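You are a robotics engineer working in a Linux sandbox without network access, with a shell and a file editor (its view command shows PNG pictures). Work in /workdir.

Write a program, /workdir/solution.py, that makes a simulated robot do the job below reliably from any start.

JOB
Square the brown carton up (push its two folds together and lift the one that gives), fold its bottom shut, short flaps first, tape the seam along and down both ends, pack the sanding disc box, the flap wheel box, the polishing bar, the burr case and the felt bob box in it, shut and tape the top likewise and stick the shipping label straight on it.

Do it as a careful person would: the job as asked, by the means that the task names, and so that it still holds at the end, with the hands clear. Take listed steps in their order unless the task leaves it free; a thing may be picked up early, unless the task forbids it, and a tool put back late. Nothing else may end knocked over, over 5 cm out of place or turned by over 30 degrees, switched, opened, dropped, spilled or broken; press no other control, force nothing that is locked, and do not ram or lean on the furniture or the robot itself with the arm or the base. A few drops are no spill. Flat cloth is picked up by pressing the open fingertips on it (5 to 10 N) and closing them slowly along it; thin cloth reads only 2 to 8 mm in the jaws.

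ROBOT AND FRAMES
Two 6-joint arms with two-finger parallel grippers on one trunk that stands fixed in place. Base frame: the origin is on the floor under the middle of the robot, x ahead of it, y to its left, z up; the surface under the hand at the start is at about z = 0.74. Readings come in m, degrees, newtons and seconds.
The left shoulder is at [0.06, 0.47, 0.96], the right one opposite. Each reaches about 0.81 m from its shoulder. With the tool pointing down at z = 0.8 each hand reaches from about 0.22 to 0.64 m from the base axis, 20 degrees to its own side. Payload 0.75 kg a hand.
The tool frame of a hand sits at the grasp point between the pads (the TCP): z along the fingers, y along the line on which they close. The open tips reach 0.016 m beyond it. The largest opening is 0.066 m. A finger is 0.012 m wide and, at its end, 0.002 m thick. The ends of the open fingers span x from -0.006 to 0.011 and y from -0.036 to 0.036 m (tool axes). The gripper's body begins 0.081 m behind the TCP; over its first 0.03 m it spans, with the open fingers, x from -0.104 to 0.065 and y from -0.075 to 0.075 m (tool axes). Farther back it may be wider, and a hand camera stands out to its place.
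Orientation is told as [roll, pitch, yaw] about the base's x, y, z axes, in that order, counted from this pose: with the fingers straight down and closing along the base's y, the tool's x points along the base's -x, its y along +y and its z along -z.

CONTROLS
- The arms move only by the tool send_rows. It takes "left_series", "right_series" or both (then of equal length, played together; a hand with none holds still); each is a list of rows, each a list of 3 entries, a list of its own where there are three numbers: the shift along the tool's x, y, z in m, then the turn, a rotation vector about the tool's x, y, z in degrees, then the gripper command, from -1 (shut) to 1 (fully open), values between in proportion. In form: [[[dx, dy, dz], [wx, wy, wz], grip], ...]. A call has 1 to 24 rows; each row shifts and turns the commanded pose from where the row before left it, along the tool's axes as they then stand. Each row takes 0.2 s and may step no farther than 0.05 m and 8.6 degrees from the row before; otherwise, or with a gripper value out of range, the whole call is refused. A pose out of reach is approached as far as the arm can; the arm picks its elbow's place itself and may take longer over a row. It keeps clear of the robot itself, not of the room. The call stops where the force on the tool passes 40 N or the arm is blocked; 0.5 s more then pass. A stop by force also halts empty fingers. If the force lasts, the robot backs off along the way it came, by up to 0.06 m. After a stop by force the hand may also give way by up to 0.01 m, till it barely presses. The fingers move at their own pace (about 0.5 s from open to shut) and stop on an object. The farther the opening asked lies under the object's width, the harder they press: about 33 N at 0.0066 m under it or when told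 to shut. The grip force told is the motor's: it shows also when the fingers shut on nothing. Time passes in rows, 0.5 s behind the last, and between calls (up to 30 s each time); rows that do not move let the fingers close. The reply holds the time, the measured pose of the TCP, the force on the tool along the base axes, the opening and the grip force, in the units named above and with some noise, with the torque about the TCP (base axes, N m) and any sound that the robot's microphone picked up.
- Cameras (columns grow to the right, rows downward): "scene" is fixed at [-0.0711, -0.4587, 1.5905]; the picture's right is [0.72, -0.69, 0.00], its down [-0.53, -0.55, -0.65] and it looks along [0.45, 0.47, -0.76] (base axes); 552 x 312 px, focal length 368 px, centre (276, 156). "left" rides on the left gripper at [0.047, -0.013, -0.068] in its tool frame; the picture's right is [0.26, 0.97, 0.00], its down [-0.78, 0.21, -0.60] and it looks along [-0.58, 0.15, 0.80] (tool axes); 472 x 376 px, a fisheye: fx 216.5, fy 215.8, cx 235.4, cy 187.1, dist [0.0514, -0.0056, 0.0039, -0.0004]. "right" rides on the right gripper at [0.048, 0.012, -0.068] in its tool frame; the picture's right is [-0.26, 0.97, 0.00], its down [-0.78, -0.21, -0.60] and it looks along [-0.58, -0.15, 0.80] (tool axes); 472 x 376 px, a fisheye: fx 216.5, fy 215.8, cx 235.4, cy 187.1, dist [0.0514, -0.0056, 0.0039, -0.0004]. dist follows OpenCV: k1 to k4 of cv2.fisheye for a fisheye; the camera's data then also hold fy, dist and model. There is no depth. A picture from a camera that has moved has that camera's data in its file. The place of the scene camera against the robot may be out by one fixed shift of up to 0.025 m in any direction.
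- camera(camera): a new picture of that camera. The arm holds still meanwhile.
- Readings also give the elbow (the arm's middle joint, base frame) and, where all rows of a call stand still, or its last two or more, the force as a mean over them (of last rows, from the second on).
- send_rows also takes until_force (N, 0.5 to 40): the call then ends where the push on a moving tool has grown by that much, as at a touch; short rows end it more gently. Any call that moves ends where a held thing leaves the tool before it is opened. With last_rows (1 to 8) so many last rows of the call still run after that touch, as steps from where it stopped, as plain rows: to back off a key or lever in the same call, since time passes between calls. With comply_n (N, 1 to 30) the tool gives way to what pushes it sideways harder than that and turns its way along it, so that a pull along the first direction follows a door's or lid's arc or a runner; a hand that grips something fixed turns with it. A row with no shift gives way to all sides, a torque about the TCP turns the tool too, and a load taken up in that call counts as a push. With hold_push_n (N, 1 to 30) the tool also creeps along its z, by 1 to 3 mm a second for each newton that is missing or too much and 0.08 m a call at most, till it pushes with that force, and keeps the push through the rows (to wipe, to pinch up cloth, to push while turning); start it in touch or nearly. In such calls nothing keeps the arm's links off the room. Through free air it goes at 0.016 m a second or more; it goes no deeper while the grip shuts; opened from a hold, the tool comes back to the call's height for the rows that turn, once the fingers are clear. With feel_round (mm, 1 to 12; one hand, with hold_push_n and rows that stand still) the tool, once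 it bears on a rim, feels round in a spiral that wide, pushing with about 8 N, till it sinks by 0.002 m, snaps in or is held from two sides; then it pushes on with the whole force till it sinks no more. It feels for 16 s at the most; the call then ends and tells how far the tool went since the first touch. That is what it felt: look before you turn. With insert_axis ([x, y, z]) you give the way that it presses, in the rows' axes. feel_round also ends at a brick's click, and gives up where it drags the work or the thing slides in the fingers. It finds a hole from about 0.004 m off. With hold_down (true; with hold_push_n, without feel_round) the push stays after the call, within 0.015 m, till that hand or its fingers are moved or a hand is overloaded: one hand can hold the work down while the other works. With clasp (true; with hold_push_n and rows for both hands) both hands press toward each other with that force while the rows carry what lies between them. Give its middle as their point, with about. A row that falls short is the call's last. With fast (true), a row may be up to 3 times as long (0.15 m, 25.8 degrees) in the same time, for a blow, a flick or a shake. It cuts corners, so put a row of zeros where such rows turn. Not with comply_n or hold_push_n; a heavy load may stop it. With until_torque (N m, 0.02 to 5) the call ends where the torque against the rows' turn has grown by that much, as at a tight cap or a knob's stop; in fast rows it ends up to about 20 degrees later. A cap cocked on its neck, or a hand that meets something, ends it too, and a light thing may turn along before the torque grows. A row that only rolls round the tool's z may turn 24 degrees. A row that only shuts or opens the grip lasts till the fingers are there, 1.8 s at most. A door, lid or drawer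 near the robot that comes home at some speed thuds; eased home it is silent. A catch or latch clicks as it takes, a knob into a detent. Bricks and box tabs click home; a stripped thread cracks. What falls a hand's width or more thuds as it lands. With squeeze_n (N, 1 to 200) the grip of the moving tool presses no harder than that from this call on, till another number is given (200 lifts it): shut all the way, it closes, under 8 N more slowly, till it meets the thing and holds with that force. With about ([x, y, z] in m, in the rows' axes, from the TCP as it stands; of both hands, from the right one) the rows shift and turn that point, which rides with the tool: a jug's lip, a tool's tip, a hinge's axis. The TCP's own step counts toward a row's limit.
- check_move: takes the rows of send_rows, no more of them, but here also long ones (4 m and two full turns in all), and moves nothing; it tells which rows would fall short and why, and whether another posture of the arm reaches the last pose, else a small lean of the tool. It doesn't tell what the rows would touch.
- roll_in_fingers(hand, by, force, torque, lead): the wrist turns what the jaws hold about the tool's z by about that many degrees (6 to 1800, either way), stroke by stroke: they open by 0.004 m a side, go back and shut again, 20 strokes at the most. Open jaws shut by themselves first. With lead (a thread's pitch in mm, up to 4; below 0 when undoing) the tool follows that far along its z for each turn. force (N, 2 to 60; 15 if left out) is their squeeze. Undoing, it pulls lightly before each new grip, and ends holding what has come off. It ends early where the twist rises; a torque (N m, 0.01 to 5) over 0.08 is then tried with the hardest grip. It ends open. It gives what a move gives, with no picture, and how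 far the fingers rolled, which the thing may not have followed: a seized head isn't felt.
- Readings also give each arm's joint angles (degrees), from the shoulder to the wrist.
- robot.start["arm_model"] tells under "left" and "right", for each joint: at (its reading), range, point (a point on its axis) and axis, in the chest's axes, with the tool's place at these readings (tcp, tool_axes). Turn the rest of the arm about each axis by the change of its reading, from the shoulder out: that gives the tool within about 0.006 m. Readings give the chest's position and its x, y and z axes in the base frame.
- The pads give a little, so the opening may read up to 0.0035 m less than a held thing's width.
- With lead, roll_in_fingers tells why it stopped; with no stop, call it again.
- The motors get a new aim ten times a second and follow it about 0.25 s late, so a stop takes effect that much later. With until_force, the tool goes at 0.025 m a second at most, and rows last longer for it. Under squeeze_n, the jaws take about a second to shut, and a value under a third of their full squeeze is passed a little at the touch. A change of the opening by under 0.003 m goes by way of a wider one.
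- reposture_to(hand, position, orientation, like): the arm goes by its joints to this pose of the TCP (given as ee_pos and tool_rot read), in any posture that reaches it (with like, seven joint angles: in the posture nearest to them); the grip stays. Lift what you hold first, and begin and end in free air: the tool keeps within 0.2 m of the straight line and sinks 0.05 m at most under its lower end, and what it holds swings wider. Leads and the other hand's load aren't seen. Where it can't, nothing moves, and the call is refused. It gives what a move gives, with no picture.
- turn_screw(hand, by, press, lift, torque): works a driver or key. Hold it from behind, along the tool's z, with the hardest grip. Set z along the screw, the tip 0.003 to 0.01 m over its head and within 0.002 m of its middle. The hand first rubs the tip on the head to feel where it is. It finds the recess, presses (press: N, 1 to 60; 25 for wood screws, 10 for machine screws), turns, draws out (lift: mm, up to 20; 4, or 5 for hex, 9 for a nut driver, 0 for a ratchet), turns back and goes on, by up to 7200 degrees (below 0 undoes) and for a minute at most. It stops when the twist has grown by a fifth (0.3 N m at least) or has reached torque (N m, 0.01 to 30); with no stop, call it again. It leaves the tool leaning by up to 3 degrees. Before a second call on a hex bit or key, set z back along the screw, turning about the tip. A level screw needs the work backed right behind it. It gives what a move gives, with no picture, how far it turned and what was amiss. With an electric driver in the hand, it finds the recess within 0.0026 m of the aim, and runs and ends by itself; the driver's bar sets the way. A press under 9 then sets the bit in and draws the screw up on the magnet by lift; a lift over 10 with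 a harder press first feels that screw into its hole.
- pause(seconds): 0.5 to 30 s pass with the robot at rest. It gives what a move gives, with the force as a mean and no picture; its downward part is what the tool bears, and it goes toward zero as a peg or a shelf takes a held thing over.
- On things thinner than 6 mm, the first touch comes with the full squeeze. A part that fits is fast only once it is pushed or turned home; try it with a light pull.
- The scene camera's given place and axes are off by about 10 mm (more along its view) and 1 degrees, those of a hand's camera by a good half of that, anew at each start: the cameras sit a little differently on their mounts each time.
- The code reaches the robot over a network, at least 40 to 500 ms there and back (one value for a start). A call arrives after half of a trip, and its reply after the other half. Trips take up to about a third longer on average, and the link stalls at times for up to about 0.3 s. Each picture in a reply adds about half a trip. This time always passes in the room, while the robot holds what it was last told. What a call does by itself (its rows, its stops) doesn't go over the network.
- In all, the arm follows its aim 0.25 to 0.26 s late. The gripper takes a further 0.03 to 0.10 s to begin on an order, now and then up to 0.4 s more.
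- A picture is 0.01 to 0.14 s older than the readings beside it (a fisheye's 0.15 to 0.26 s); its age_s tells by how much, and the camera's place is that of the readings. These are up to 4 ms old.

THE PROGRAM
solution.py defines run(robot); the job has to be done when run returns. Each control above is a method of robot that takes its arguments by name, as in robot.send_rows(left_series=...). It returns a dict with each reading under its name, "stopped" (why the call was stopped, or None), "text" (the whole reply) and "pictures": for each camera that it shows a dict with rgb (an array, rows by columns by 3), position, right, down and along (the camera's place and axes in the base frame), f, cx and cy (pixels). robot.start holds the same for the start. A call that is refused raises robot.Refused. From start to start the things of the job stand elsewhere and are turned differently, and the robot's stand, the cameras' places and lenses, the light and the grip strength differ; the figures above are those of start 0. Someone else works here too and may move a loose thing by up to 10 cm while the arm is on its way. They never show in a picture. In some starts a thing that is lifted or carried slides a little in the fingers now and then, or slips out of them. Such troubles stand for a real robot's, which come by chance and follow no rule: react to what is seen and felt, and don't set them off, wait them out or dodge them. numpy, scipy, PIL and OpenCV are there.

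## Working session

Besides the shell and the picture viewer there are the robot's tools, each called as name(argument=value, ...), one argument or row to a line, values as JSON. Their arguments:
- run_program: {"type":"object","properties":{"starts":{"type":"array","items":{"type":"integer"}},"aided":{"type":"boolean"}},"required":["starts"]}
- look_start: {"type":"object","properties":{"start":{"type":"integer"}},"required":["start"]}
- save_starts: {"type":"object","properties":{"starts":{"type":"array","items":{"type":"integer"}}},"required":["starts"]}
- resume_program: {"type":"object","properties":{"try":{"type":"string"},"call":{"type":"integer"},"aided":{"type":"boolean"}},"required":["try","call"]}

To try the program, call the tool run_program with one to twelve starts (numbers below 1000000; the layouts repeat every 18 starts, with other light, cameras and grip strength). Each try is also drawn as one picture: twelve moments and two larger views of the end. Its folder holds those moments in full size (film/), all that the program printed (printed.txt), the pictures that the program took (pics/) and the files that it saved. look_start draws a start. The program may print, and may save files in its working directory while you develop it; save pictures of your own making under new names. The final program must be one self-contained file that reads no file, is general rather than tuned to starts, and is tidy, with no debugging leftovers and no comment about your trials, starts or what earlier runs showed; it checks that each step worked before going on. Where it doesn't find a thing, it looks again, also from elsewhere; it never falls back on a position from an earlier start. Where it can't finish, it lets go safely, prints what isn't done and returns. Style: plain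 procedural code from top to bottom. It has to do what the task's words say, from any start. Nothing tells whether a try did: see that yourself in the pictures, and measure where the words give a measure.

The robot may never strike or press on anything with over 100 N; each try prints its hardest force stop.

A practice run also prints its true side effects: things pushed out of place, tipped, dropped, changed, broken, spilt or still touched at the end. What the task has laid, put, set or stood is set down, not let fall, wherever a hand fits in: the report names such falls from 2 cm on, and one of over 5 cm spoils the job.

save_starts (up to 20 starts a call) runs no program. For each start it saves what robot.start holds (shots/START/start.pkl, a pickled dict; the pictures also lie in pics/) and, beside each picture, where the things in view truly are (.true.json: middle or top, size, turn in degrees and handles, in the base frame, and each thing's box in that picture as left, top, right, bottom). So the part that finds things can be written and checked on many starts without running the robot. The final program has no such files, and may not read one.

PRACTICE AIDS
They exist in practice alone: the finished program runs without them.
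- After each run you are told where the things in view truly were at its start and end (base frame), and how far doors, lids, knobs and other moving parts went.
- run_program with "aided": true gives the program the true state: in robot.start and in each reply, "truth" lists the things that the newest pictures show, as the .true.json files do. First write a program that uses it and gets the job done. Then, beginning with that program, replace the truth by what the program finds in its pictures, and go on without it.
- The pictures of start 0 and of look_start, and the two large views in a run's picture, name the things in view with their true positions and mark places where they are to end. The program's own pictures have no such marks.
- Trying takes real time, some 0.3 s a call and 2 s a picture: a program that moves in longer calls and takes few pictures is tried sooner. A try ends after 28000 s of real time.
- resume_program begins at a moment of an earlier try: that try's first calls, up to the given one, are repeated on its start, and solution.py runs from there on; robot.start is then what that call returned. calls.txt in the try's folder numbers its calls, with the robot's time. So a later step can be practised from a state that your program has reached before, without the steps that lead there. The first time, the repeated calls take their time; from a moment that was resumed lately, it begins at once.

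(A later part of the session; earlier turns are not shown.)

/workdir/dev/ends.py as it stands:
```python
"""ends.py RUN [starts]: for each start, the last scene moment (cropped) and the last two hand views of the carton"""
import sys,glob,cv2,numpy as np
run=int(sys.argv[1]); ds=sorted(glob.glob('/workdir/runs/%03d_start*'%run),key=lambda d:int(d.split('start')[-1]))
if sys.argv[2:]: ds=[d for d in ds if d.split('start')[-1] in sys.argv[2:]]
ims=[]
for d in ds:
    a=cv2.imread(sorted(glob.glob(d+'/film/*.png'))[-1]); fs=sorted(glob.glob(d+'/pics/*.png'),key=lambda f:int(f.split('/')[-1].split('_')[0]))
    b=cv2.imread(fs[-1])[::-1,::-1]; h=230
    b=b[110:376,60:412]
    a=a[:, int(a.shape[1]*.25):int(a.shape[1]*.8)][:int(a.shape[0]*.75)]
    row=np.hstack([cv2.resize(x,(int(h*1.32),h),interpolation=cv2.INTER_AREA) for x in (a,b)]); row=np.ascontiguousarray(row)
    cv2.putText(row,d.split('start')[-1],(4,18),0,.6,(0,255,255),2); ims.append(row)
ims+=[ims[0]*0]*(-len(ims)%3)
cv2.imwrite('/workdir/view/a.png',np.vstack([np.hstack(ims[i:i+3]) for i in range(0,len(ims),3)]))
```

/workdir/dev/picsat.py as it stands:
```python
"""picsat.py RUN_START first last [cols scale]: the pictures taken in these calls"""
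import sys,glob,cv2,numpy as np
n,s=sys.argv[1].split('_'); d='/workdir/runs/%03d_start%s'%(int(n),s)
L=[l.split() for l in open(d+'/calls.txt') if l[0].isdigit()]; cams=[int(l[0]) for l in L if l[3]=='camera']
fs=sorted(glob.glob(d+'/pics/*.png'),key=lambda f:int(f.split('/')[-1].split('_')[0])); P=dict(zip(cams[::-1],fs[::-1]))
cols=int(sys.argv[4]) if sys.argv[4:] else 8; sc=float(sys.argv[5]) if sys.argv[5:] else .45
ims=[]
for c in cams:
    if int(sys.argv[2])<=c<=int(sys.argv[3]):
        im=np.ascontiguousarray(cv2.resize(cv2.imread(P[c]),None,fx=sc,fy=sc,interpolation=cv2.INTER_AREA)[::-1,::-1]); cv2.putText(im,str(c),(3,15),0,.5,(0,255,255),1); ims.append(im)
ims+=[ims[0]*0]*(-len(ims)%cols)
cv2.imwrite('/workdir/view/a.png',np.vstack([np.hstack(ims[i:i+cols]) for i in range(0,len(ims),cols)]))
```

run_program(
  starts=[108,109,110,111,114,115,116,117,118,119,120,121],
  aided=false,
)

```text
start 108: the program ran to its end; ended at 1731 s after 539 calls; force stops 0; side effects: none; picture: runs/067_start108/film.png
truly, at the start (base frame, m): brown carton middle [0.416, 0.069, 0.742], turned -78.0 degrees; sanding disc box middle [0.366, 0.286, 0.759], turned 85.0 degrees; brown carton inside top [0.375, 0.06, 0.818], turned -78.0 degrees; flap wheel box middle [0.613, 0.481, 0.758], turned -36.0 degrees; polishing bar middle [0.442, 0.352, 0.753], turned -75.0 degrees; burr case middle [0.423, -0.353, 0.751], turned 5.0 degrees; felt bob box middle [0.446, -0.47, 0.757], turned 173.0 degrees; shipping label middle [0.572, 0.32, 0.815], turned -109.0 degrees; brown carton back bottom flap middle [0.363, -0.096, 0.751], turned to 0.0 degrees (shut 90.0, open 0.0); brown carton back wall middle [0.448, -0.078, 0.751], turned to 178.0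 degrees (shut 90.0, open 0.0); brown carton front bottom flap middle [0.332, 0.051, 0.742], turned to 0.0 degrees (shut 90.0, open 0.0); brown carton left bottom flap middle [0.328, 0.086, 0.748], turned to 0.0 degrees (shut 90.0, open 0.0); brown carton back top flap middle [0.532, -0.06, 0.751], turned to 0.0 degrees (shut 90.0, open 0.0); brown carton left wall middle [0.409, 0.103, 0.748], turned to 2.0 degrees (shut 90.0, open 0.0); brown carton front top flap middle [0.501, 0.087, 0.742], turned to 0.0 degrees (shut 90.0, open 0.0); brown carton left top flap middle [0.49, 0.12, 0.748], turned to 0.0 degrees (shut 90.0, open 0.0)
truly, at the end (base frame, m): brown carton middle [0.447, 0.009, 0.79], turned -35.0 degrees; shipping label middle [0.422, -0.022, 0.84], turned -125.0 degrees; label feeder middle [0.608, 0.308, 0.777], turned -109.0 degrees; brown carton back wall middle [0.359, -0.117, 0.79], turned to 90.1 degrees (shut 90.0, open 0.0); brown carton back top flap middle [0.381, -0.086, 0.838], turned to 90.1 degrees (shut 90.0, open 0.0); brown carton right top flap middle [0.463, -0.096, 0.834], turned to 90.0 degrees (shut 90.0, open 0.0); brown carton right wall middle [0.494, -0.118, 0.79], turned to 89.9 degrees (shut 90.0, open 0.0); red tape gun middle [0.589, -0.225, 0.769], turned -1.0 degrees
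truly, parts that move: brown carton back bottom flap turns from 90 (shut) to 0 (open) degrees: 0 at the start, 0 to 90.3 on the way, 90 at the end; brown carton back wall turns from 90 (shut) to 0 (open) degrees: 178 at the start, 45 to 178 on the way, 90.1 at the end; brown carton front bottom flap turns from 90 (shut) to 0 (open) degrees: 0 at the start, 0 to 90.4 on the way, 90 at the end; brown carton left bottom flap turns from 90 (shut) to 0 (open) degrees: 0 at the start, 0 to 133.8 on the way, 89.7 at the end; brown carton back top flap turns from 90 (shut) to 0 (open) degrees: 0 at the start, -77.9 to 90.3 on the way, 90.1 at the end; brown carton left wall turns from 90 (shut) to 0 (open) degrees: 2 at the start, 2 to 135.1 on the way, 89.9 at the end; brown carton front top flap turns from 90 (shut) to 0 (open) degrees: 0 at the start, -77.6 to 90.3 on the way, 90.3 at the end; brown carton left top flap turns from 90 (shut) to 0 (open) degrees: 0 at the start, 0 to 131.1 on the way, 90 at the end

start 109: the program ran to its end; ended at 2252 s after 627 calls; force stops 0; side effects: none; picture: runs/067_start109/film.png
truly, at the start (base frame, m): sanding disc box middle [0.361, 0.27, 0.759], turned -67.0 degrees; brown carton inside top [0.453, 0.1, 0.818], turned -90.0 degrees; flap wheel box middle [0.415, 0.456, 0.758], turned -9.0 degrees; polishing bar middle [0.519, 0.421, 0.753], turned -100.0 degrees; burr case middle [0.491, -0.42, 0.751], turned -97.0 degrees; felt bob box middle [0.598, -0.393, 0.757], turned -30.0 degrees; shipping label middle [0.623, 0.345, 0.815], turned -90.0 degrees; brown carton back bottom flap middle [0.409, -0.05, 0.751], turned to 0.0 degrees (shut 90.0, open 0.0); brown carton left bottom flap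 middle [0.413, 0.135, 0.748], turned to 0.0 degrees (shut 90.0, open 0.0); brown carton front bottom flap middle [0.409, 0.1, 0.742], turned to 0.0 degrees (shut 90.0, open 0.0); brown carton left wall middle [0.495, 0.135, 0.748], turned to 2.0 degrees (shut 90.0, open 0.0); brown carton back wall middle [0.495, -0.05, 0.751], turned to 178.0 degrees (shut 90.0, open 0.0); brown carton left top flap middle [0.577, 0.135, 0.748], turned to 0.0 degrees (shut 90.0, open 0.0); red tape gun middle [0.513, -0.265, 0.769], turned 0.0 degrees; brown carton back top flap middle [0.581, -0.05, 0.751], turned to 0.0 degrees (shut 90.0, open 0.0); brown carton front top flap middle [0.581, 0.1, 0.742], turned to 0.0 degrees (shut 90.0, open 0.0)
truly, at the end (base frame, m): shipping label middle [0.413, -0.034, 0.84], turned -127.0 degrees; red tape gun middle [0.512, -0.267, 0.769], turned -1.0 degrees; brown carton back wall middle [0.348, -0.128, 0.79], turned to 91.7 degrees (shut 90.0, open 0.0); brown carton back top flap middle [0.371, -0.097, 0.838], turned to 90.1 degrees (shut 90.0, open 0.0); brown carton right top flap middle [0.451, -0.109, 0.834], turned to 90.0 degrees (shut 90.0, open 0.0); brown carton right wall middle [0.482, -0.131, 0.79], turned to 88.3 degrees (shut 90.0, open 0.0); label feeder middle [0.661, 0.345, 0.777], turned -90.0 degrees
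truly, parts that move: brown carton back bottom flap turns from 90 (shut) to 0 (open) degrees: 0 at the start, 0 to 90.4 on the way, 90 at the end; brown carton left bottom flap turns from 90 (shut) to 0 (open) degrees: 0 at the start, 0 to 133.7 on the way, 89.7 at the end; brown carton front bottom flap turns from 90 (shut) to 0 (open) degrees: 0 at the start, 0 to 90.4 on the way, 90 at the end; brown carton left wall turns from 90 (shut) to 0 (open) degrees: 2 at the start, 2 to 135 on the way, 88.3 at the end; brown carton back wall turns from 90 (shut) to 0 (open) degrees: 178 at the start, 45 to 178 on the way, 91.7 at the end; brown carton left top flap turns from 90 (shut) to 0 (open) degrees: 0 at the start, 0 to 131.1 on the way, 90 at the end; brown carton back top flap turns from 90 (shut) to 0 (open) degrees: 0 at the start, -77.1 to 90.3 on the way, 90.1 at the end; brown carton front top flap turns from 90 (shut) to 0 (open) degrees: 0 at the start, -78.3 to 90.3 on the way, 90.3 at the end

start 110: the program ran to its end; ended at 1495 s after 490 calls; force stops 0; side effects: none; picture: runs/067_start110/film.png
truly, at the start (base frame, m): sanding disc box middle [0.699, 0.207, 0.759], turned -122.0 degrees; brown carton inside top [0.453, 0.1, 0.818], turned -90.0 degrees; flap wheel box middle [0.505, 0.411, 0.758], turned -146.0 degrees; polishing bar middle [0.509, 0.304, 0.753], turned -40.0 degrees; burr case middle [0.384, -0.454, 0.751], turned 40.0 degrees; felt bob box middle [0.563, -0.44, 0.757], turned -24.0 degrees; shipping label middle [0.623, 0.345, 0.815], turned -90.0 degrees; brown carton left bottom flap middle [0.413, 0.135, 0.748], turned to 0.0 degrees (shut 90.0, open 0.0); brown carton back bottom flap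 middle [0.409, -0.05, 0.751], turned to 0.0 degrees (shut 90.0, open 0.0); brown carton left wall middle [0.495, 0.135, 0.748], turned to 2.0 degrees (shut 90.0, open 0.0); brown carton front bottom flap middle [0.409, 0.1, 0.742], turned to 0.0 degrees (shut 90.0, open 0.0); brown carton back wall middle [0.495, -0.05, 0.751], turned to 178.0 degrees (shut 90.0, open 0.0); brown carton left top flap middle [0.577, 0.135, 0.748], turned to 0.0 degrees (shut 90.0, open 0.0); label feeder middle [0.661, 0.345, 0.777], turned -90.0 degrees; brown carton back top flap middle [0.581, -0.05, 0.751], turned to 0.0 degrees (shut 90.0, open 0.0)
truly, at the end (base frame, m): brown carton middle [0.457, -0.007, 0.79], turned -37.0 degrees; shipping label middle [0.432, -0.036, 0.84], turned -128.0 degrees; red tape gun middle [0.52, -0.269, 0.769], turned -2.0 degrees; brown carton back wall middle [0.364, -0.129, 0.79], turned to 90.2 degrees (shut 90.0, open 0.0); brown carton back top flap middle [0.387, -0.099, 0.838], turned to 90.1 degrees (shut 90.0, open 0.0); brown carton right top flap middle [0.469, -0.112, 0.834], turned to 90.0 degrees (shut 90.0, open 0.0); brown carton right wall middle [0.499, -0.136, 0.79], turned to 89.8 degrees (shut 90.0, open 0.0); label feeder middle [0.661, 0.345, 0.777], turned -90.0 degrees; brown carton back bottom flap middle [0.387, -0.099, 0.742], turned to 90.0 degrees (shut 90.0, open 0.0)
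truly, parts that move: brown carton left bottom flap turns from 90 (shut) to 0 (open) degrees: 0 at the start, 0 to 134.2 on the way, 89.7 at the end; brown carton back bottom flap turns from 90 (shut) to 0 (open) degrees: 0 at the start, 0 to 90.3 on the way, 90 at the end; brown carton left wall turns from 90 (shut) to 0 (open) degrees: 2 at the start, 2 to 135 on the way, 89.8 at the end; brown carton front bottom flap turns from 90 (shut) to 0 (open) degrees: 0 at the start, 0 to 90.3 on the way, 90 at the end; brown carton back wall turns from 90 (shut) to 0 (open) degrees: 178 at the start, 45 to 178 on the way, 90.2 at the end; brown carton left top flap turns from 90 (shut) to 0 (open) degrees: 0 at the start, 0 to 131.1 on the way, 90 at the end; brown carton back top flap turns from 90 (shut) to 0 (open) degrees: 0 at the start, -76.4 to 90.3 on the way, 90.1 at the end; brown carton right bottom flap turns from 90 (shut) to 0 (open) degrees: -0 at the start, -0 to 133.9 on the way, 89.7 at the end

start 111: the program ran to its end; ended at 1547 s after 484 calls; force stops 0; side effects: none; picture: runs/067_start111/film.png
truly, at the start (base frame, m): brown carton middle [0.316, 0.054, 0.742], turned -73.0 degrees; sanding disc box middle [0.608, 0.221, 0.759], turned 14.0 degrees; brown carton inside top [0.276, 0.042, 0.818], turned -73.0 degrees; flap wheel box middle [0.385, 0.429, 0.758], turned 79.0 degrees; polishing bar middle [0.412, 0.289, 0.753], turned -106.0 degrees; burr case middle [0.431, -0.4, 0.751], turned -46.0 degrees; felt bob box middle [0.302, -0.423, 0.757], turned 90.0 degrees; shipping label middle [0.552, 0.386, 0.815], turned -120.0 degrees; brown carton back wall middle [0.36, -0.089, 0.751], turned to 178.0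 degrees (shut 90.0, open 0.0); brown carton back bottom flap middle [0.278, -0.114, 0.751], turned to 0.0 degrees (shut 90.0, open 0.0); brown carton back top flap middle [0.443, -0.064, 0.751], turned to 0.0 degrees (shut 90.0, open 0.0); brown carton front bottom flap middle [0.234, 0.029, 0.742], turned to 0.0 degrees (shut 90.0, open 0.0); red tape gun middle [0.476, -0.228, 0.769], turned 11.0 degrees; brown carton left top flap middle [0.385, 0.112, 0.748], turned to 0.0 degrees (shut 90.0, open 0.0); brown carton left wall middle [0.306, 0.088, 0.748], turned to 2.0 degrees (shut 90.0, open 0.0); brown carton left bottom flap middle [0.227, 0.064, 0.748], turned to 0.0 degrees (shut 90.0, open 0.0)
truly, at the end (base frame, m): brown carton middle [0.439, 0.015, 0.79], turned -35.0 degrees; shipping label middle [0.416, -0.015, 0.84], turned -126.0 degrees; label feeder middle [0.585, 0.367, 0.777], turned -120.0 degrees; red tape gun middle [0.477, -0.23, 0.769], turned 9.0 degrees; brown carton back wall middle [0.351, -0.111, 0.79], turned to 90.1 degrees (shut 90.0, open 0.0); brown carton back top flap middle [0.373, -0.08, 0.838], turned to 90.1 degrees (shut 90.0, open 0.0)
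truly, parts that move: brown carton back wall turns from 90 (shut) to 0 (open) degrees: 178 at the start, 45 to 178 on the way, 90.1 at the end; brown carton back bottom flap turns from 90 (shut) to 0 (open) degrees: 0 at the start, 0 to 90.4 on the way, 90 at the end; brown carton back top flap turns from 90 (shut) to 0 (open) degrees: 0 at the start, -78 to 90.3 on the way, 90.1 at the end; brown carton front bottom flap turns from 90 (shut) to 0 (open) degrees: 0 at the start, 0 to 90.4 on the way, 90 at the end; brown carton left top flap turns from 90 (shut) to 0 (open) degrees: 0 at the start, 0 to 131.1 on the way, 90 at the end; brown carton left wall turns from 90 (shut) to 0 (open) degrees: 2 at the start, 2 to 135.1 on the way, 89.9 at the end; brown carton left bottom flap turns from 90 (shut) to 0 (open) degrees: 0 at the start, 0 to 132.9 on the way, 89.7 at the end; brown carton front top flap turns from 90 (shut) to 0 (open) degrees: 0 at the start, -84.5 to 90.3 on the way, 90.3 at the end

start 114: the program ran to its end; ended at 1533 s after 478 calls; force stops 0; side effects: none; picture: runs/067_start114/film.png
truly, at the start (base frame, m): brown carton middle [0.356, 0.14, 0.742], turned -101.0 degrees; sanding disc box middle [0.372, 0.536, 0.759], turned 117.0 degrees; brown carton inside top [0.315, 0.148, 0.818], turned -101.0 degrees; flap wheel box middle [0.264, 0.333, 0.758], turned 93.0 degrees; polishing bar middle [0.363, 0.385, 0.753], turned -43.0 degrees; burr case middle [0.304, -0.396, 0.751], turned -89.0 degrees; felt bob box middle [0.442, -0.333, 0.757], turned 76.0 degrees; shipping label middle [0.579, 0.294, 0.815], turned -91.0 degrees; brown carton back wall middle [0.328, -0.008, 0.751], turned to 178.0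 degrees (shut 90.0, open 0.0); brown carton back bottom flap middle [0.244, 0.009, 0.751], turned to 0.0 degrees (shut 90.0, open 0.0); brown carton back top flap middle [0.413, -0.024, 0.751], turned to 0.0 degrees (shut 90.0, open 0.0); brown carton front bottom flap middle [0.272, 0.156, 0.742], turned to 0.0 degrees (shut 90.0, open 0.0); brown carton left wall middle [0.363, 0.174, 0.748], turned to 2.0 degrees (shut 90.0, open 0.0); brown carton left bottom flap middle [0.282, 0.19, 0.748], turned to 0.0 degrees (shut 90.0, open 0.0); brown carton front top flap middle [0.441, 0.124, 0.742], turned to 0.0 degrees (shut 90.0, open 0.0); brown carton left top flap middle [0.444, 0.159, 0.748], turned to 0.0 degrees (shut 90.0, open 0.0)
truly, at the end (base frame, m): brown carton middle [0.447, 0.027, 0.79], turned -33.0 degrees; shipping label middle [0.424, -0.005, 0.84], turned -123.0 degrees; red tape gun middle [0.506, -0.22, 0.769], turned 1.0 degrees; label feeder middle [0.617, 0.294, 0.777], turned -91.0 degrees; brown carton back wall middle [0.364, -0.103, 0.79], turned to 90.1 degrees (shut 90.0, open 0.0); brown carton back top flap middle [0.385, -0.07, 0.838], turned to 90.1 degrees (shut 90.0, open 0.0); brown carton right top flap middle [0.468, -0.077, 0.834], turned to 90.0 degrees (shut 90.0, open 0.0); brown carton right wall middle [0.5, -0.098, 0.79], turned to 89.9 degrees (shut 90.0, open 0.0)
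truly, parts that move: brown carton back wall turns from 90 (shut) to 0 (open) degrees: 178 at the start, 45 to 178 on the way, 90.1 at the end; brown carton back bottom flap turns from 90 (shut) to 0 (open) degrees: 0 at the start, 0 to 90.3 on the way, 90 at the end; brown carton back top flap turns from 90 (shut) to 0 (open) degrees: 0 at the start, -78.4 to 90.3 on the way, 90.1 at the end; brown carton front bottom flap turns from 90 (shut) to 0 (open) degrees: 0 at the start, 0 to 90.3 on the way, 90 at the end; brown carton left wall turns from 90 (shut) to 0 (open) degrees: 2 at the start, 2 to 135 on the way, 89.9 at the end; brown carton left bottom flap turns from 90 (shut) to 0 (open) degrees: 0 at the start, 0 to 133.6 on the way, 89.7 at the end; brown carton front top flap turns from 90 (shut) to 0 (open) degrees: 0 at the start, -80.3 to 90.3 on the way, 90.3 at the end; brown carton left top flap turns from 90 (shut) to 0 (open) degrees: 0 at the start, 0 to 131.1 on the way, 90 at the end

start 115: the program ran to its end; ended at 1458 s after 486 calls; force stops 0; side effects: none; picture: runs/067_start115/film.png
truly, at the start (base frame, m): sanding disc box middle [0.383, 0.287, 0.759], turned -108.0 degrees; brown carton inside top [0.269, 0.073, 0.818], turned -88.0 degrees; flap wheel box middle [0.373, 0.423, 0.758], turned -6.0 degrees; polishing bar middle [0.586, 0.164, 0.753], turned -114.0 degrees; burr case middle [0.39, -0.424, 0.751], turned -167.0 degrees; felt bob box middle [0.339, -0.502, 0.757], turned 167.0 degrees; shipping label middle [0.547, 0.316, 0.815], turned -59.0 degrees; brown carton back wall middle [0.316, -0.075, 0.751], turned to 178.0 degrees (shut 90.0, open 0.0); brown carton back top flap middle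 [0.403, -0.072, 0.751], turned to 0.0 degrees (shut 90.0, open 0.0); brown carton back bottom flap middle [0.23, -0.078, 0.751], turned to 0.0 degrees (shut 90.0, open 0.0); brown carton left top flap middle [0.392, 0.112, 0.748], turned to 0.0 degrees (shut 90.0, open 0.0); brown carton left wall middle [0.31, 0.109, 0.748], turned to 2.0 degrees (shut 90.0, open 0.0); brown carton front top flap middle [0.398, 0.077, 0.742], turned to 0.0 degrees (shut 90.0, open 0.0); red tape gun middle [0.479, -0.246, 0.769], turned -4.0 degrees; label feeder middle [0.579, 0.335, 0.777], turned -59.0 degrees; brown carton left bottom flap middle [0.228, 0.107, 0.748], turned to 0.0 degrees (shut 90.0, open 0.0)
truly, at the end (base frame, m): brown carton middle [0.452, -0.002, 0.79], turned -36.0 degrees; brown carton inside top [0.407, -0.064, 0.748], turned -36.0 degrees; shipping label middle [0.428, -0.031, 0.84], turned -126.0 degrees; red tape gun middle [0.478, -0.249, 0.769], turned -6.0 degrees; label feeder middle [0.579, 0.335, 0.777], turned -59.0 degrees; brown carton back wall middle [0.362, -0.126, 0.79], turned to 90.1 degrees (shut 90.0, open 0.0); brown carton back top flap middle [0.384, -0.095, 0.838], turned to 90.1 degrees (shut 90.0, open 0.0); brown carton right top flap middle [0.467, -0.107, 0.834], turned to 90.0 degrees (shut 90.0, open 0.0); brown carton right wall middle [0.498, -0.129, 0.79], turned to 89.9 degrees (shut 90.0, open 0.0); brown carton back bottom flap middle [0.384, -0.095, 0.742], turned to 90.0 degrees (shut 90.0, open 0.0)
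truly, parts that move: brown carton back wall turns from 90 (shut) to 0 (open) degrees: 178 at the start, 45 to 178 on the way, 90.1 at the end; brown carton back top flap turns from 90 (shut) to 0 (open) degrees: 0 at the start, -77.1 to 90.3 on the way, 90.1 at the end; brown carton back bottom flap turns from 90 (shut) to 0 (open) degrees: 0 at the start, 0 to 90.4 on the way, 90 at the end; brown carton left top flap turns from 90 (shut) to 0 (open) degrees: 0 at the start, 0 to 131.1 on the way, 90 at the end; brown carton left wall turns from 90 (shut) to 0 (open) degrees: 2 at the start, 2 to 135.1 on the way, 89.9 at the end; brown carton front top flap turns from 90 (shut) to 0 (open) degrees: 0 at the start, -80 to 90.3 on the way, 90.3 at the end; brown carton left bottom flap turns from 90 (shut) to 0 (open) degrees: 0 at the start, 0 to 133.5 on the way, 89.7 at the end; brown carton front bottom flap turns from 90 (shut) to 0 (open) degrees: 0 at the start, 0 to 90.4 on the way, 90 at the end

start 116: the program ran to its end; ended at 2131 s after 683 calls; force stops 0; side effects: none; picture: runs/067_start116/film.png
truly, at the start (base frame, m): sanding disc box middle [0.416, 0.315, 0.759], turned 57.0 degrees; brown carton inside top [0.427, 0.065, 0.818], turned -90.0 degrees; flap wheel box middle [0.44, 0.504, 0.758], turned 57.0 degrees; polishing bar middle [0.536, 0.335, 0.753], turned 146.0 degrees; burr case middle [0.432, -0.42, 0.751], turned 3.0 degrees; felt bob box middle [0.591, -0.437, 0.757], turned 32.0 degrees; shipping label middle [0.654, 0.286, 0.815], turned -124.0 degrees; brown carton left bottom flap middle [0.386, 0.1, 0.748], turned to 0.0 degrees (shut 90.0, open 0.0); brown carton back bottom flap middle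 [0.382, -0.085, 0.751], turned to 0.0 degrees (shut 90.0, open 0.0); brown carton left wall middle [0.469, 0.1, 0.748], turned to 2.0 degrees (shut 90.0, open 0.0); brown carton front bottom flap middle [0.382, 0.065, 0.742], turned to 0.0 degrees (shut 90.0, open 0.0); brown carton back wall middle [0.468, -0.085, 0.751], turned to 178.0 degrees (shut 90.0, open 0.0); brown carton left top flap middle [0.551, 0.1, 0.748], turned to 0.0 degrees (shut 90.0, open 0.0); brown carton front top flap middle [0.555, 0.065, 0.742], turned to 0.0 degrees (shut 90.0, open 0.0); brown carton back top flap middle [0.555, -0.085, 0.751], turned to 0.0 degrees (shut 90.0, open 0.0); label feeder middle [0.686, 0.265, 0.777], turned -124.0 degrees
truly, at the end (base frame, m): brown carton middle [0.461, -0.012, 0.79], turned -35.0 degrees; shipping label middle [0.438, -0.041, 0.84], turned -125.0 degrees; brown carton back wall middle [0.372, -0.137, 0.79], turned to 90.1 degrees (shut 90.0, open 0.0); brown carton back top flap middle [0.394, -0.106, 0.838], turned to 90.0 degrees (shut 90.0, open 0.0); red tape gun middle [0.603, -0.284, 0.769], turned 4.0 degrees; brown carton back bottom flap middle [0.394, -0.106, 0.742], turned to 90.0 degrees (shut 90.0, open 0.0)
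truly, parts that move: brown carton left bottom flap turns from 90 (shut) to 0 (open) degrees: 0 at the start, 0 to 134.1 on the way, 89.7 at the end; brown carton back bottom flap turns from 90 (shut) to 0 (open) degrees: 0 at the start, 0 to 90.3 on the way, 90 at the end; brown carton left wall turns from 90 (shut) to 0 (open) degrees: 2 at the start, 2 to 135 on the way, 89.9 at the end; brown carton front bottom flap turns from 90 (shut) to 0 (open) degrees: 0 at the start, 0 to 90.3 on the way, 90 at the end; brown carton back wall turns from 90 (shut) to 0 (open) degrees: 178 at the start, 45 to 178 on the way, 90.1 at the end; brown carton left top flap turns from 90 (shut) to 0 (open) degrees: 0 at the start, 0 to 131.1 on the way, 90 at the end; brown carton front top flap turns from 90 (shut) to 0 (open) degrees: 0 at the start, -79 to 90.3 on the way, 90.3 at the end; brown carton back top flap turns from 90 (shut) to 0 (open) degrees: 0 at the start, -78.4 to 90.3 on the way, 90 at the end

start 117: the program ran to its end; ended at 1547 s after 495 calls; force stops 0; side effects: none; picture: runs/067_start117/film.png
truly, at the start (base frame, m): brown carton middle [0.44, 0.162, 0.742], turned -117.0 degrees; sanding disc box middle [0.353, 0.426, 0.759], turned -76.0 degrees; brown carton inside top [0.403, 0.181, 0.818], turned -117.0 degrees; flap wheel box middle [0.295, 0.521, 0.758], turned -171.0 degrees; polishing bar middle [0.406, 0.56, 0.753], turned 131.0 degrees; burr case middle [0.323, -0.317, 0.751], turned -84.0 degrees; felt bob box middle [0.427, -0.337, 0.757], turned -28.0 degrees; shipping label middle [0.52, 0.491, 0.815], turned -77.0 degrees; depth sleeve middle [0.465, -0.77, 0.797], turned -90.0 degrees; depth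 sleeve middle [0.465, -0.83, 0.797], turned -90.0 degrees; wooden block middle [0.38, -0.805, 0.749], turned -95.0 degrees; label feeder middle [0.557, 0.5, 0.777], turned -77.0 degrees; brown carton left bottom flap middle [0.382, 0.23, 0.748], turned to 0.0 degrees (shut 90.0, open 0.0); brown carton front bottom flap middle [0.363, 0.201, 0.742], turned to 0.0 degrees (shut 90.0, open 0.0); brown carton left wall middle [0.456, 0.193, 0.748], turned to 2.0 degrees (shut 90.0, open 0.0); stop pin middle [0.455, -0.913, 0.77], turned -90.0 degrees
truly, at the end (base frame, m): brown carton middle [0.381, 0.075, 0.79], turned -27.0 degrees; brown carton inside top [0.346, 0.007, 0.748], turned -27.0 degrees; shipping label middle [0.362, 0.041, 0.84], turned -118.0 degrees; label feeder middle [0.557, 0.5, 0.777], turned -77.0 degrees; red tape gun middle [0.454, -0.158, 0.769], turned 6.0 degrees; wooden block middle [0.38, -0.805, 0.749], turned -95.0 degrees; brown carton back wall middle [0.31, -0.062, 0.79], turned to 90.1 degrees (shut 90.0, open 0.0); brown carton front top flap middle [0.363, 0.041, 0.838], turned to 90.3 degrees (shut 90.0, open 0.0); brown carton left top flap middle [0.28, 0.04, 0.834], turned to 90.0 degrees (shut 90.0, open 0.0)
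truly, parts that move: brown carton left bottom flap turns from 90 (shut) to 0 (open) degrees: 0 at the start, 0 to 133.5 on the way, 89.7 at the end; brown carton front bottom flap turns from 90 (shut) to 0 (open) degrees: 0 at the start, 0 to 90.3 on the way, 90 at the end; brown carton left wall turns from 90 (shut) to 0 (open) degrees: 2 at the start, 2 to 135.1 on the way, 89.9 at the end; brown carton back bottom flap turns from 90 (shut) to 0 (open) degrees: 0 at the start, 0 to 90.3 on the way, 90 at the end; brown carton back wall turns from 90 (shut) to 0 (open) degrees: 178 at the start, 45 to 178 on the way, 90.1 at the end; brown carton left top flap turns from 90 (shut) to 0 (open) degrees: 0 at the start, 0 to 131.1 on the way, 90 at the end; brown carton front top flap turns from 90 (shut) to 0 (open) degrees: 0 at the start, -80 to 90.3 on the way, 90.3 at the end; brown carton back top flap turns from 90 (shut) to 0 (open) degrees: 0 at the start, -78.9 to 90.3 on the way, 90.1 at the end

start 118: the program ran to its end; ended at 1824 s after 499 calls; force stops 0; side effects: none; picture: runs/067_start118/film.png
truly, at the start (base frame, m): sanding disc box middle [0.363, 0.309, 0.759], turned 42.0 degrees; brown carton inside top [0.303, 0.1, 0.818], turned -90.0 degrees; flap wheel box middle [0.246, 0.445, 0.758], turned -136.0 degrees; polishing bar middle [0.561, 0.139, 0.753], turned -170.0 degrees; burr case middle [0.283, -0.48, 0.751], turned 35.0 degrees; felt bob box middle [0.391, -0.41, 0.757], turned -14.0 degrees; shipping label middle [0.473, 0.345, 0.815], turned -90.0 degrees; brown carton back bottom flap middle [0.259, -0.05, 0.751], turned to 0.0 degrees (shut 90.0, open 0.0); brown carton back wall middle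 [0.345, -0.05, 0.751], turned to 178.0 degrees (shut 90.0, open 0.0); brown carton back top flap middle [0.431, -0.05, 0.751], turned to 0.0 degrees (shut 90.0, open 0.0); brown carton front bottom flap middle [0.259, 0.1, 0.742], turned to 0.0 degrees (shut 90.0, open 0.0); red tape gun middle [0.363, -0.265, 0.769], turned 0.0 degrees; brown carton left bottom flap middle [0.263, 0.135, 0.748], turned to 0.0 degrees (shut 90.0, open 0.0); brown carton left wall middle [0.345, 0.135, 0.748], turned to 2.0 degrees (shut 90.0, open 0.0); brown carton front top flap middle [0.431, 0.1, 0.742], turned to 0.0 degrees (shut 90.0, open 0.0); label feeder middle [0.511, 0.345, 0.777], turned -90.0 degrees
truly, at the end (base frame, m): brown carton middle [0.468, 0.005, 0.79], turned -36.0 degrees; shipping label middle [0.445, -0.028, 0.84], turned -127.0 degrees; red tape gun middle [0.36, -0.268, 0.769], turned -2.0 degrees; label feeder middle [0.511, 0.345, 0.777], turned -90.0 degrees; brown carton back wall middle [0.379, -0.12, 0.79], turned to 90.2 degrees (shut 90.0, open 0.0); brown carton back top flap middle [0.401, -0.089, 0.838], turned to 90.1 degrees (shut 90.0, open 0.0); brown carton back bottom flap middle [0.401, -0.089, 0.742], turned to 90.0 degrees (shut 90.0, open 0.0)
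truly, parts that move: brown carton back bottom flap turns from 90 (shut) to 0 (open) degrees: 0 at the start, 0 to 90.4 on the way, 90 at the end; brown carton back wall turns from 90 (shut) to 0 (open) degrees: 178 at the start, 45 to 178 on the way, 90.2 at the end; brown carton back top flap turns from 90 (shut) to 0 (open) degrees: 0 at the start, -78.6 to 90.3 on the way, 90.1 at the end; brown carton front bottom flap turns from 90 (shut) to 0 (open) degrees: 0 at the start, 0 to 90.4 on the way, 90 at the end; brown carton left bottom flap turns from 90 (shut) to 0 (open) degrees: 0 at the start, 0 to 133.3 on the way, 89.7 at the end; brown carton left wall turns from 90 (shut) to 0 (open) degrees: 2 at the start, 2 to 135 on the way, 89.8 at the end; brown carton front top flap turns from 90 (shut) to 0 (open) degrees: 0 at the start, -82.2 to 90.3 on the way, 90.3 at the end; brown carton left top flap turns from 90 (shut) to 0 (open) degrees: 0 at the start, 0 to 131.1 on the way, 90 at the end

start 119: the program ran to its end; ended at 1527 s after 478 calls; force stops 0; side effects: none; picture: runs/067_start119/film.png
truly, at the start (base frame, m): brown carton middle [0.395, 0.1, 0.742], turned -90.0 degrees; sanding disc box middle [0.395, 0.35, 0.759], turned 22.0 degrees; brown carton inside top [0.353, 0.1, 0.818], turned -90.0 degrees; flap wheel box middle [0.293, 0.277, 0.758], turned 104.0 degrees; polishing bar middle [0.311, 0.498, 0.753], turned 170.0 degrees; burr case middle [0.326, -0.464, 0.751], turned -60.0 degrees; felt bob box middle [0.416, -0.443, 0.757], turned -136.0 degrees; shipping label middle [0.523, 0.345, 0.815], turned -90.0 degrees; label feeder middle [0.561, 0.345, 0.777], turned -90.0 degrees; brown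 carton back bottom flap middle [0.309, -0.05, 0.751], turned to 0.0 degrees (shut 90.0, open 0.0); brown carton back wall middle [0.395, -0.05, 0.751], turned to 178.0 degrees (shut 90.0, open 0.0); brown carton left wall middle [0.395, 0.135, 0.748], turned to 2.0 degrees (shut 90.0, open 0.0); brown carton front bottom flap middle [0.309, 0.1, 0.742], turned to 0.0 degrees (shut 90.0, open 0.0); brown carton left top flap middle [0.477, 0.135, 0.748], turned to 0.0 degrees (shut 90.0, open 0.0); brown carton left bottom flap middle [0.313, 0.135, 0.748], turned to 0.0 degrees (shut 90.0, open 0.0); brown carton back top flap middle [0.481, -0.05, 0.751], turned to 0.0 degrees (shut 90.0, open 0.0)
truly, at the end (base frame, m): brown carton middle [0.458, 0.004, 0.79], turned -36.0 degrees; brown carton inside top [0.413, -0.058, 0.748], turned -36.0 degrees; shipping label middle [0.433, -0.028, 0.84], turned -127.0 degrees; red tape gun middle [0.416, -0.269, 0.769], turned -3.0 degrees; label feeder middle [0.561, 0.345, 0.777], turned -90.0 degrees; brown carton back wall middle [0.37, -0.122, 0.79], turned to 91.4 degrees (shut 90.0, open 0.0); brown carton back top flap middle [0.393, -0.091, 0.838], turned to 90.1 degrees (shut 90.0, open 0.0)
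truly, parts that move: brown carton back bottom flap turns from 90 (shut) to 0 (open) degrees: 0 at the start, 0 to 90.3 on the way, 90 at the end; brown carton back wall turns from 90 (shut) to 0 (open) degrees: 178 at the start, 45 to 178 on the way, 91.4 at the end; brown carton left wall turns from 90 (shut) to 0 (open) degrees: 2 at the start, 2 to 135 on the way, 88.6 at the end; brown carton front bottom flap turns from 90 (shut) to 0 (open) degrees: 0 at the start, 0 to 90.3 on the way, 90 at the end; brown carton left top flap turns from 90 (shut) to 0 (open) degrees: 0 at the start, 0 to 131.1 on the way, 90 at the end; brown carton left bottom flap turns from 90 (shut) to 0 (open) degrees: 0 at the start, 0 to 133.8 on the way, 89.7 at the end; brown carton back top flap turns from 90 (shut) to 0 (open) degrees: 0 at the start, -78.7 to 90.3 on the way, 90.1 at the end; brown carton front top flap turns from 90 (shut) to 0 (open) degrees: 0 at the start, -77.5 to 90.3 on the way, 90.3 at the end

start 120: the program ran to its end; ended at 1761 s after 558 calls; force stops 0; side effects: none; picture: runs/067_start120/film.png
truly, at the start (base frame, m): sanding disc box middle [0.264, 0.371, 0.759], turned -70.0 degrees; brown carton inside top [0.365, 0.171, 0.818], turned -55.0 degrees; flap wheel box middle [0.327, 0.499, 0.758], turned 169.0 degrees; polishing bar middle [0.468, 0.369, 0.753], turned 161.0 degrees; burr case middle [0.441, -0.332, 0.751], turned 153.0 degrees; felt bob box middle [0.444, -0.452, 0.757], turned 104.0 degrees; shipping label middle [0.601, 0.327, 0.815], turned -80.0 degrees; depth sleeve middle [0.465, -0.87, 0.797], turned -90.0 degrees; brown carton left wall middle [0.379, 0.224, 0.748], turned to 2.0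 degrees (shut 90.0, open 0.0); brown carton left top flap middle [0.446, 0.272, 0.748], turned to 0.0 degrees (shut 90.0, open 0.0); brown carton left bottom flap middle [0.311, 0.177, 0.748], turned to 0.0 degrees (shut 90.0, open 0.0); wooden block middle [0.38, -0.905, 0.749], turned -95.0 degrees; brown carton front top flap middle [0.469, 0.246, 0.742], turned to 0.0 degrees (shut 90.0, open 0.0); depth sleeve middle [0.465, -0.93, 0.797], turned -90.0 degrees; brown carton front bottom flap middle [0.328, 0.146, 0.742], turned to 0.0 degrees (shut 90.0, open 0.0); label feeder middle [0.639, 0.334, 0.777], turned -80.0 degrees
truly, at the end (base frame, m): brown carton middle [0.446, 0.052, 0.79], turned -30.0 degrees; brown carton inside top [0.408, -0.015, 0.748], turned -30.0 degrees; shipping label middle [0.424, 0.018, 0.84], turned -120.0 degrees; label feeder middle [0.639, 0.334, 0.777], turned -80.0 degrees; red tape gun middle [0.503, -0.171, 0.769], turned 3.0 degrees; brown carton back wall middle [0.37, -0.082, 0.79], turned to 90.2 degrees (shut 90.0, open 0.0); brown carton back top flap middle [0.389, -0.049, 0.838], turned to 90.1 degrees (shut 90.0, open 0.0)
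truly, parts that move: brown carton left wall turns from 90 (shut) to 0 (open) degrees: 2 at the start, 2 to 135 on the way, 89.8 at the end; brown carton left top flap turns from 90 (shut) to 0 (open) degrees: 0 at the start, 0 to 131.1 on the way, 90 at the end; brown carton left bottom flap turns from 90 (shut) to 0 (open) degrees: 0 at the start, 0 to 133.1 on the way, 89.7 at the end; brown carton front top flap turns from 90 (shut) to 0 (open) degrees: 0 at the start, -82.6 to 90.3 on the way, 90.3 at the end; brown carton front bottom flap turns from 90 (shut) to 0 (open) degrees: 0 at the start, 0 to 90.3 on the way, 90 at the end; brown carton back bottom flap turns from 90 (shut) to 0 (open) degrees: 0 at the start, 0 to 90.3 on the way, 90 at the end; brown carton back wall turns from 90 (shut) to 0 (open) degrees: 178 at the start, 45 to 178 on the way, 90.2 at the end; brown carton back top flap turns from 90 (shut) to 0 (open) degrees: 0 at the start, -77.4 to 90.3 on the way, 90.1 at the end

start 121: the program ran to its end; ended at 1925 s after 541 calls; force stops 0; side effects: none; picture: runs/067_start121/film.png
truly, at the start (base frame, m): brown carton middle [0.345, 0.15, 0.742], turned -90.0 degrees; sanding disc box middle [0.244, 0.519, 0.759], turned 133.0 degrees; brown carton inside top [0.303, 0.15, 0.818], turned -90.0 degrees; flap wheel box middle [0.354, 0.532, 0.758], turned -36.0 degrees; polishing bar middle [0.556, 0.234, 0.753], turned 130.0 degrees; burr case middle [0.271, -0.387, 0.751], turned 114.0 degrees; felt bob box middle [0.384, -0.366, 0.757], turned -19.0 degrees; shipping label middle [0.473, 0.395, 0.815], turned -90.0 degrees; label feeder middle [0.511, 0.395, 0.777], turned -90.0 degrees; brown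 carton back bottom flap middle [0.259, 0.0, 0.751], turned to 0.0 degrees (shut 90.0, open 0.0); brown carton back wall middle [0.345, 0.0, 0.751], turned to 178.0 degrees (shut 90.0, open 0.0); brown carton back top flap middle [0.431, 0.0, 0.751], turned to 0.0 degrees (shut 90.0, open 0.0); brown carton left wall middle [0.345, 0.185, 0.748], turned to 2.0 degrees (shut 90.0, open 0.0); brown carton left top flap middle [0.428, 0.185, 0.748], turned to 0.0 degrees (shut 90.0, open 0.0); brown carton front bottom flap middle [0.259, 0.15, 0.742], turned to 0.0 degrees (shut 90.0, open 0.0); brown carton left bottom flap middle [0.263, 0.185, 0.748], turned to 0.0 degrees (shut 90.0, open 0.0)
truly, at the end (base frame, m): brown carton middle [0.443, 0.038, 0.79], turned -31.0 degrees; brown carton inside top [0.403, -0.027, 0.748], turned -31.0 degrees; shipping label middle [0.419, 0.003, 0.84], turned -126.0 degrees; label feeder middle [0.511, 0.395, 0.777], turned -90.0 degrees; red tape gun middle [0.367, -0.22, 0.769], turned 1.0 degrees; brown carton back wall middle [0.362, -0.093, 0.79], turned to 89.7 degrees (shut 90.0, open 0.0); depth sleeve middle [0.415, -0.82, 0.797], turned -90.0 degrees; brown carton back top flap middle [0.382, -0.06, 0.838], turned to 90.0 degrees (shut 90.0, open 0.0); brown carton right top flap middle [0.465, -0.065, 0.834], turned to 90.0 degrees (shut 90.0, open 0.0)
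truly, parts that move: brown carton back bottom flap turns from 90 (shut) to 0 (open) degrees: 0 at the start, 0 to 90.3 on the way, 90 at the end; brown carton back wall turns from 90 (shut) to 0 (open) degrees: 178 at the start, 45 to 178 on the way, 89.7 at the end; brown carton back top flap turns from 90 (shut) to 0 (open) degrees: 0 at the start, -77.7 to 90.3 on the way, 90 at the end; brown carton left wall turns from 90 (shut) to 0 (open) degrees: 2 at the start, 2 to 135 on the way, 90.3 at the end; brown carton left top flap turns from 90 (shut) to 0 (open) degrees: 0 at the start, 0 to 131.1 on the way, 90 at the end; brown carton front bottom flap turns from 90 (shut) to 0 (open) degrees: 0 at the start, 0 to 90.3 on the way, 90 at the end; brown carton left bottom flap turns from 90 (shut) to 0 (open) degrees: 0 at the start, 0 to 133.3 on the way, 89.7 at the end; brown carton front top flap turns from 90 (shut) to 0 (open) degrees: 0 at the start, -81.1 to 90.3 on the way, 90.3 at the end
```

```bash
cd /workdir; wc -c runs/067_*/printed.txt; cp solution.py solution_067.py; rm -rf src_067; cp -r src src_067; python dev/ends.py 67; cat src/g_label.py | sed -n 1,86p
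```

```text
0 runs/067_start108/printed.txt
0 runs/067_start109/printed.txt
0 runs/067_start110/printed.txt
0 runs/067_start111/printed.txt
0 runs/067_start114/printed.txt
0 runs/067_start115/printed.txt
0 runs/067_start116/printed.txt
0 runs/067_start117/printed.txt
0 runs/067_start118/printed.txt
0 runs/067_start119/printed.txt
0 runs/067_start120/printed.txt
0 runs/067_start121/printed.txt
0 total


# ---------------------------------------------------------------- the label

LABEL_PLACE = shifted(0, HALF_WIDTH / 2, LID)
LOOSE_LABEL = thing('label', [WHITE, GREY], [BENCH, CARD, ORANGE], shading=0.3)


def pinch(style, x, z, opening=0.0):
    """The left hand on the label's free end, moved by x and z in the label's frame."""
    skew, pitch, roll = style
    return touch(vec(x - 0.032, 0, z), pointing(skew, pitch, math.copysign(90, roll)), opening)


def peeling(style):
    return [beat(left=pinch(style, -0.05, 0.03, 0.026)), beat(0.01, left=pinch(style, -0.028, 0, 0.026)),
            beat(0.006, left=pinch(style, 0, 0, 0.026)), beat(rows=5, left=pinch(style, 0, 0)),
            beat(0.004, left=pinch(style, -0.014, 0.01)), beat(0.005, left=pinch(style, -0.034, 0.03)),
            beat(0.01, left=pinch(style, -0.06, 0.09))]


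def sticking(style, slip=np.eye(4)):
    """The right hand pins the label down while the left lets go, and then dabs it on all along."""
    def finger(x, z, force=0):
        return touch(vec(x, 0, z), pointing(107, 55), 0, -force * UP, x=0.0085)

    def held(x, z, opening=0.0):
        return act(shifted(x, 0, z) @ inverse(slip) @ pinch(style, 0, 0).pose, opening)

    script = [beat(left=held(0.008, 0.07), right=finger(0.06, 0.09)), beat(0.01, left=held(0.008, 0.045)),
              beat(0.005, left=held(0, 0.009), right=finger(0.025, 0.04)), beat(0.006, right=finger(0.025, 0)),
              beat(rows=3, right=finger(0.025, -0.001, 6)), beat(rows=4, left=held(0, 0.011, 0.01)),
              beat(0.004, left=held(-0.03, 0.011, 0.01)), beat(left=held(-0.08, 0.07, 0.01))]
    for x in (0.025, 0.039, 0.012, 0, -0.013, -0.026, -0.039):
        script += [beat(0.015, right=finger(x, 0.012)), beat(0.005, right=finger(x, -0.001)),
                   beat(rows=3, right=finger(x, -0.001, 7)), beat(0.005, right=finger(x, 0.012))]
    return script + [beat(right=finger(0, 0.07))]


def label_near(T, views):
    """Where the label lies in the frame T."""
    def shape(x):
        return moved(T @ placed(*x[:4]) @ turned(EY, x[4]), LABEL.shape)

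    proofs, span = [evidence(LOOSE_LABEL, view, T[:3, 3], 0.09, 2500) for view in views], vec(0.03, 0.03, 40, 0, 0)
    x, _ = best_figures(lambda y: -support(shape(y), proofs), np.zeros(5), -span, span, 20)
    x = fit_edges(LOOSE_LABEL, shape, x, x, vec(0.005, 0.005, 5, 0.003, 2), views, (5, 3, 2))
    share, length = agreement(LOOSE_LABEL, shape(x), views)
    if share < 0.7 or length < 0.1:
        raise Trouble('the label is not where it should be')
    return placed(*x[:3], 0)


def pinched_label(style):
    """Where the label should be in the left hand: it leaves the fingers in the plane of their pads."""
    tilt = turned(vec(-sin(style[0]), cos(style[0]), 0), style[1] + 7)
    return measured('left') @ inverse(pinch(style, 0, 0).pose) @ shifted(-0.032, 0, 0) @ tilt @ shifted(0.032, 0, 0)


def fetch_label(place):
    """Peels the label off its feeder. Returns the script that sticks it on, for how it is seen to lie in the fingers."""
    def cost(x):
        return (strain(trace(peeling(x)), blocks_but(LABEL.name), source)
                + strain(trace(sticking(x)[:8]), blocks_but('carton'), place) + abs(x[0]) / 25 + abs(x[1] - 22) / 15)

    rest('right')
    source = find(LABEL, 'left')
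    style, _ = best_figures(cost, [0, 22, 1], [-30, 20, -1], [30, 36, 1], 12)
    carry_out(set_at(source, peeling(style)))
    go_to_start(set_at(place, sticking(style)))
    for elevation, turn in ((62, 0), (50, 30), (70, -30)):
        views = look(place[:3, 3] + 0.06 * UP, ['right'], elevation, 0.2, turn)
        with suppress(Trouble):
            return set_at(place, sticking(style, label_near(pinched_label(style), views)))
    raise Trouble('the label is not in the fingers')


def stick_label():
    place = level_frame(S.box) @ LABEL_PLACE
    carry_out(insist(fetch_label, place))
    rest('left')
    for turn in (0, 30, -30):
        with suppress(Trouble):
            if abs(yaw_of(label_near(place, look(place[:3, 3], ['right'], 70, 0.22, turn)))) < 5:
                return
    raise Trouble('the label is not seen to lie straight on the carton')
```

View /workdir/view/a.png

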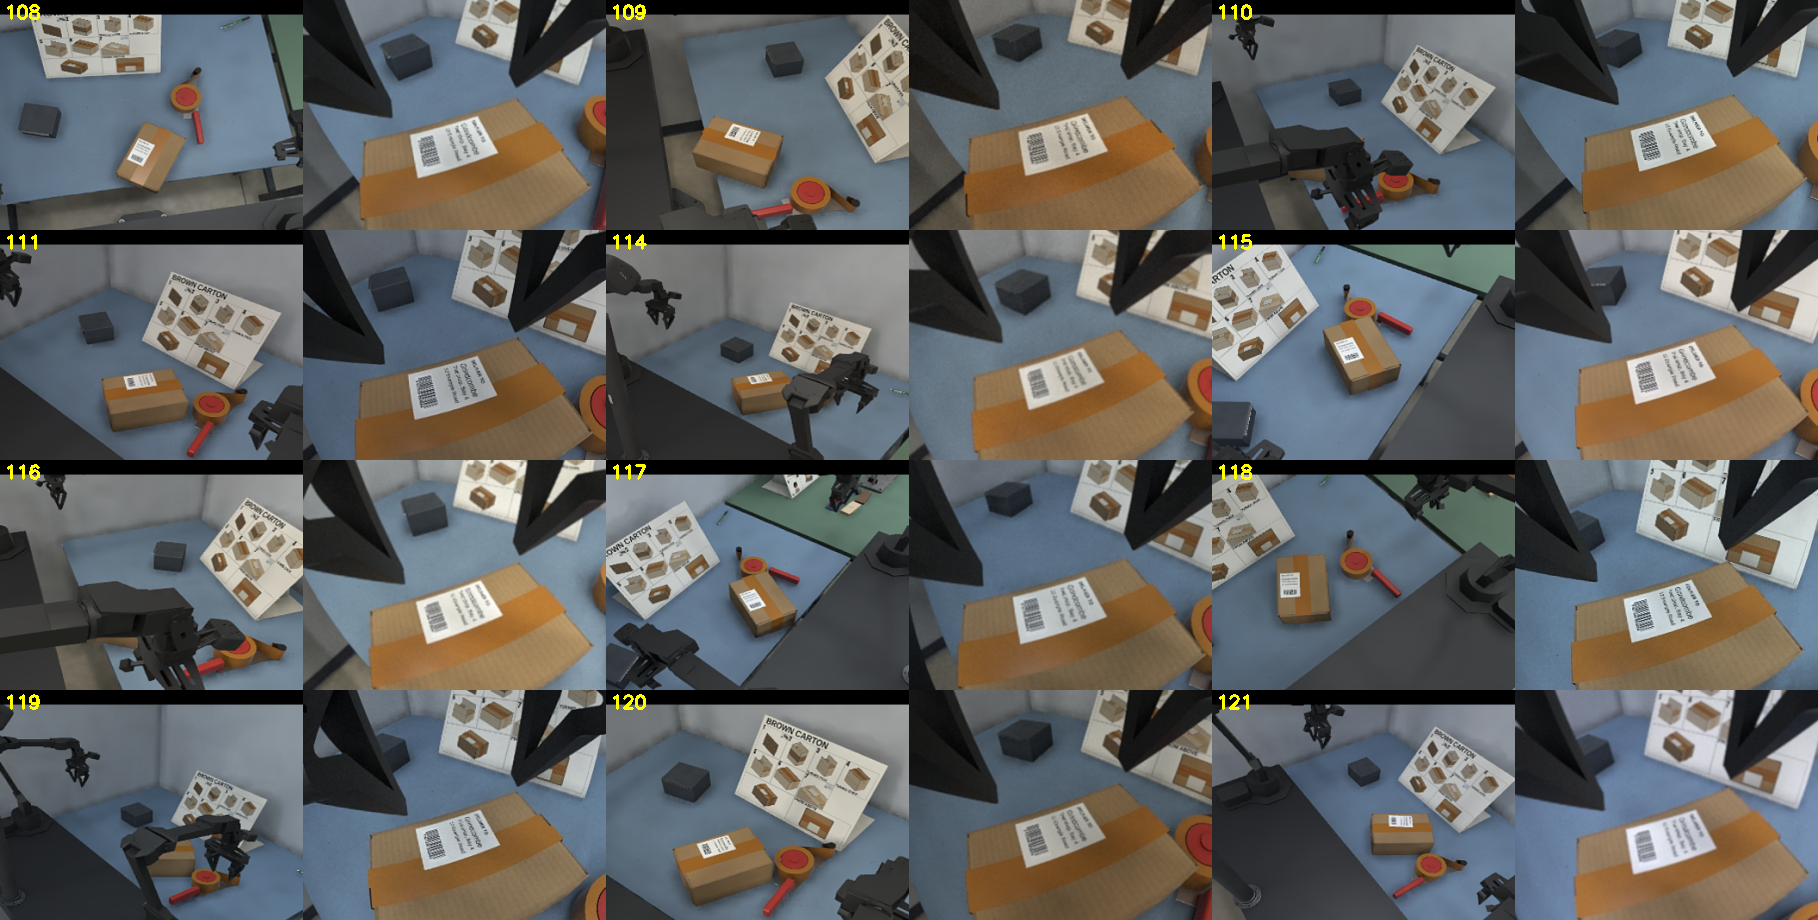

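```bash
cd /workdir && tail -48 runs/067_start121/calls.txt | tr '\n' ';'; python dev/picsat.py 67_121 490 541 4 1
```

```text
494 1747.6 s send_rows;495 1750.0 s send_rows;496 1753.7 s send_rows;497 1757.4 s send_rows;498 1762.7 s send_rows;499 1768.6 s send_rows;500 1774.5 s send_rows;501 1779.8 s send_rows;502 1781.5 s send_rows;503 1783.0 s send_rows;504 1788.3 s send_rows;505 1789.8 s send_rows;506 1792.1 s send_rows;507 1797.7 s send_rows;508 1798.1 s camera;509 1798.7 s camera;510 1807.8 s send_rows;511 1808.2 s camera;512 1808.7 s camera;513 1820.8 s send_rows;514 1821.2 s camera;515 1821.8 s camera;516 1837.4 s send_rows;517 1837.8 s camera;518 1841.5 s send_rows;519 1841.9 s camera;520 1847.0 s send_rows;521 1851.0 s send_rows;522 1851.4 s camera;523 1859.5 s send_rows;524 1861.2 s send_rows;525 1867.5 s send_rows;526 1869.2 s send_rows;527 1873.5 s send_rows;528 1876.9 s send_rows;529 1877.2 s camera;530 1880.2 s send_rows;531 1881.8 s send_rows;532 1888.2 s send_rows;533 1893.9 s send_rows;534 1899.6 s send_rows;535 1905.3 s send_rows;536 1909.6 s send_rows;537 1915.7 s send_rows;538 1916.8 s send_rows;539 1920.2 s send_rows;540 1920.6 s camera;541 1925.2 s send_rows;
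```

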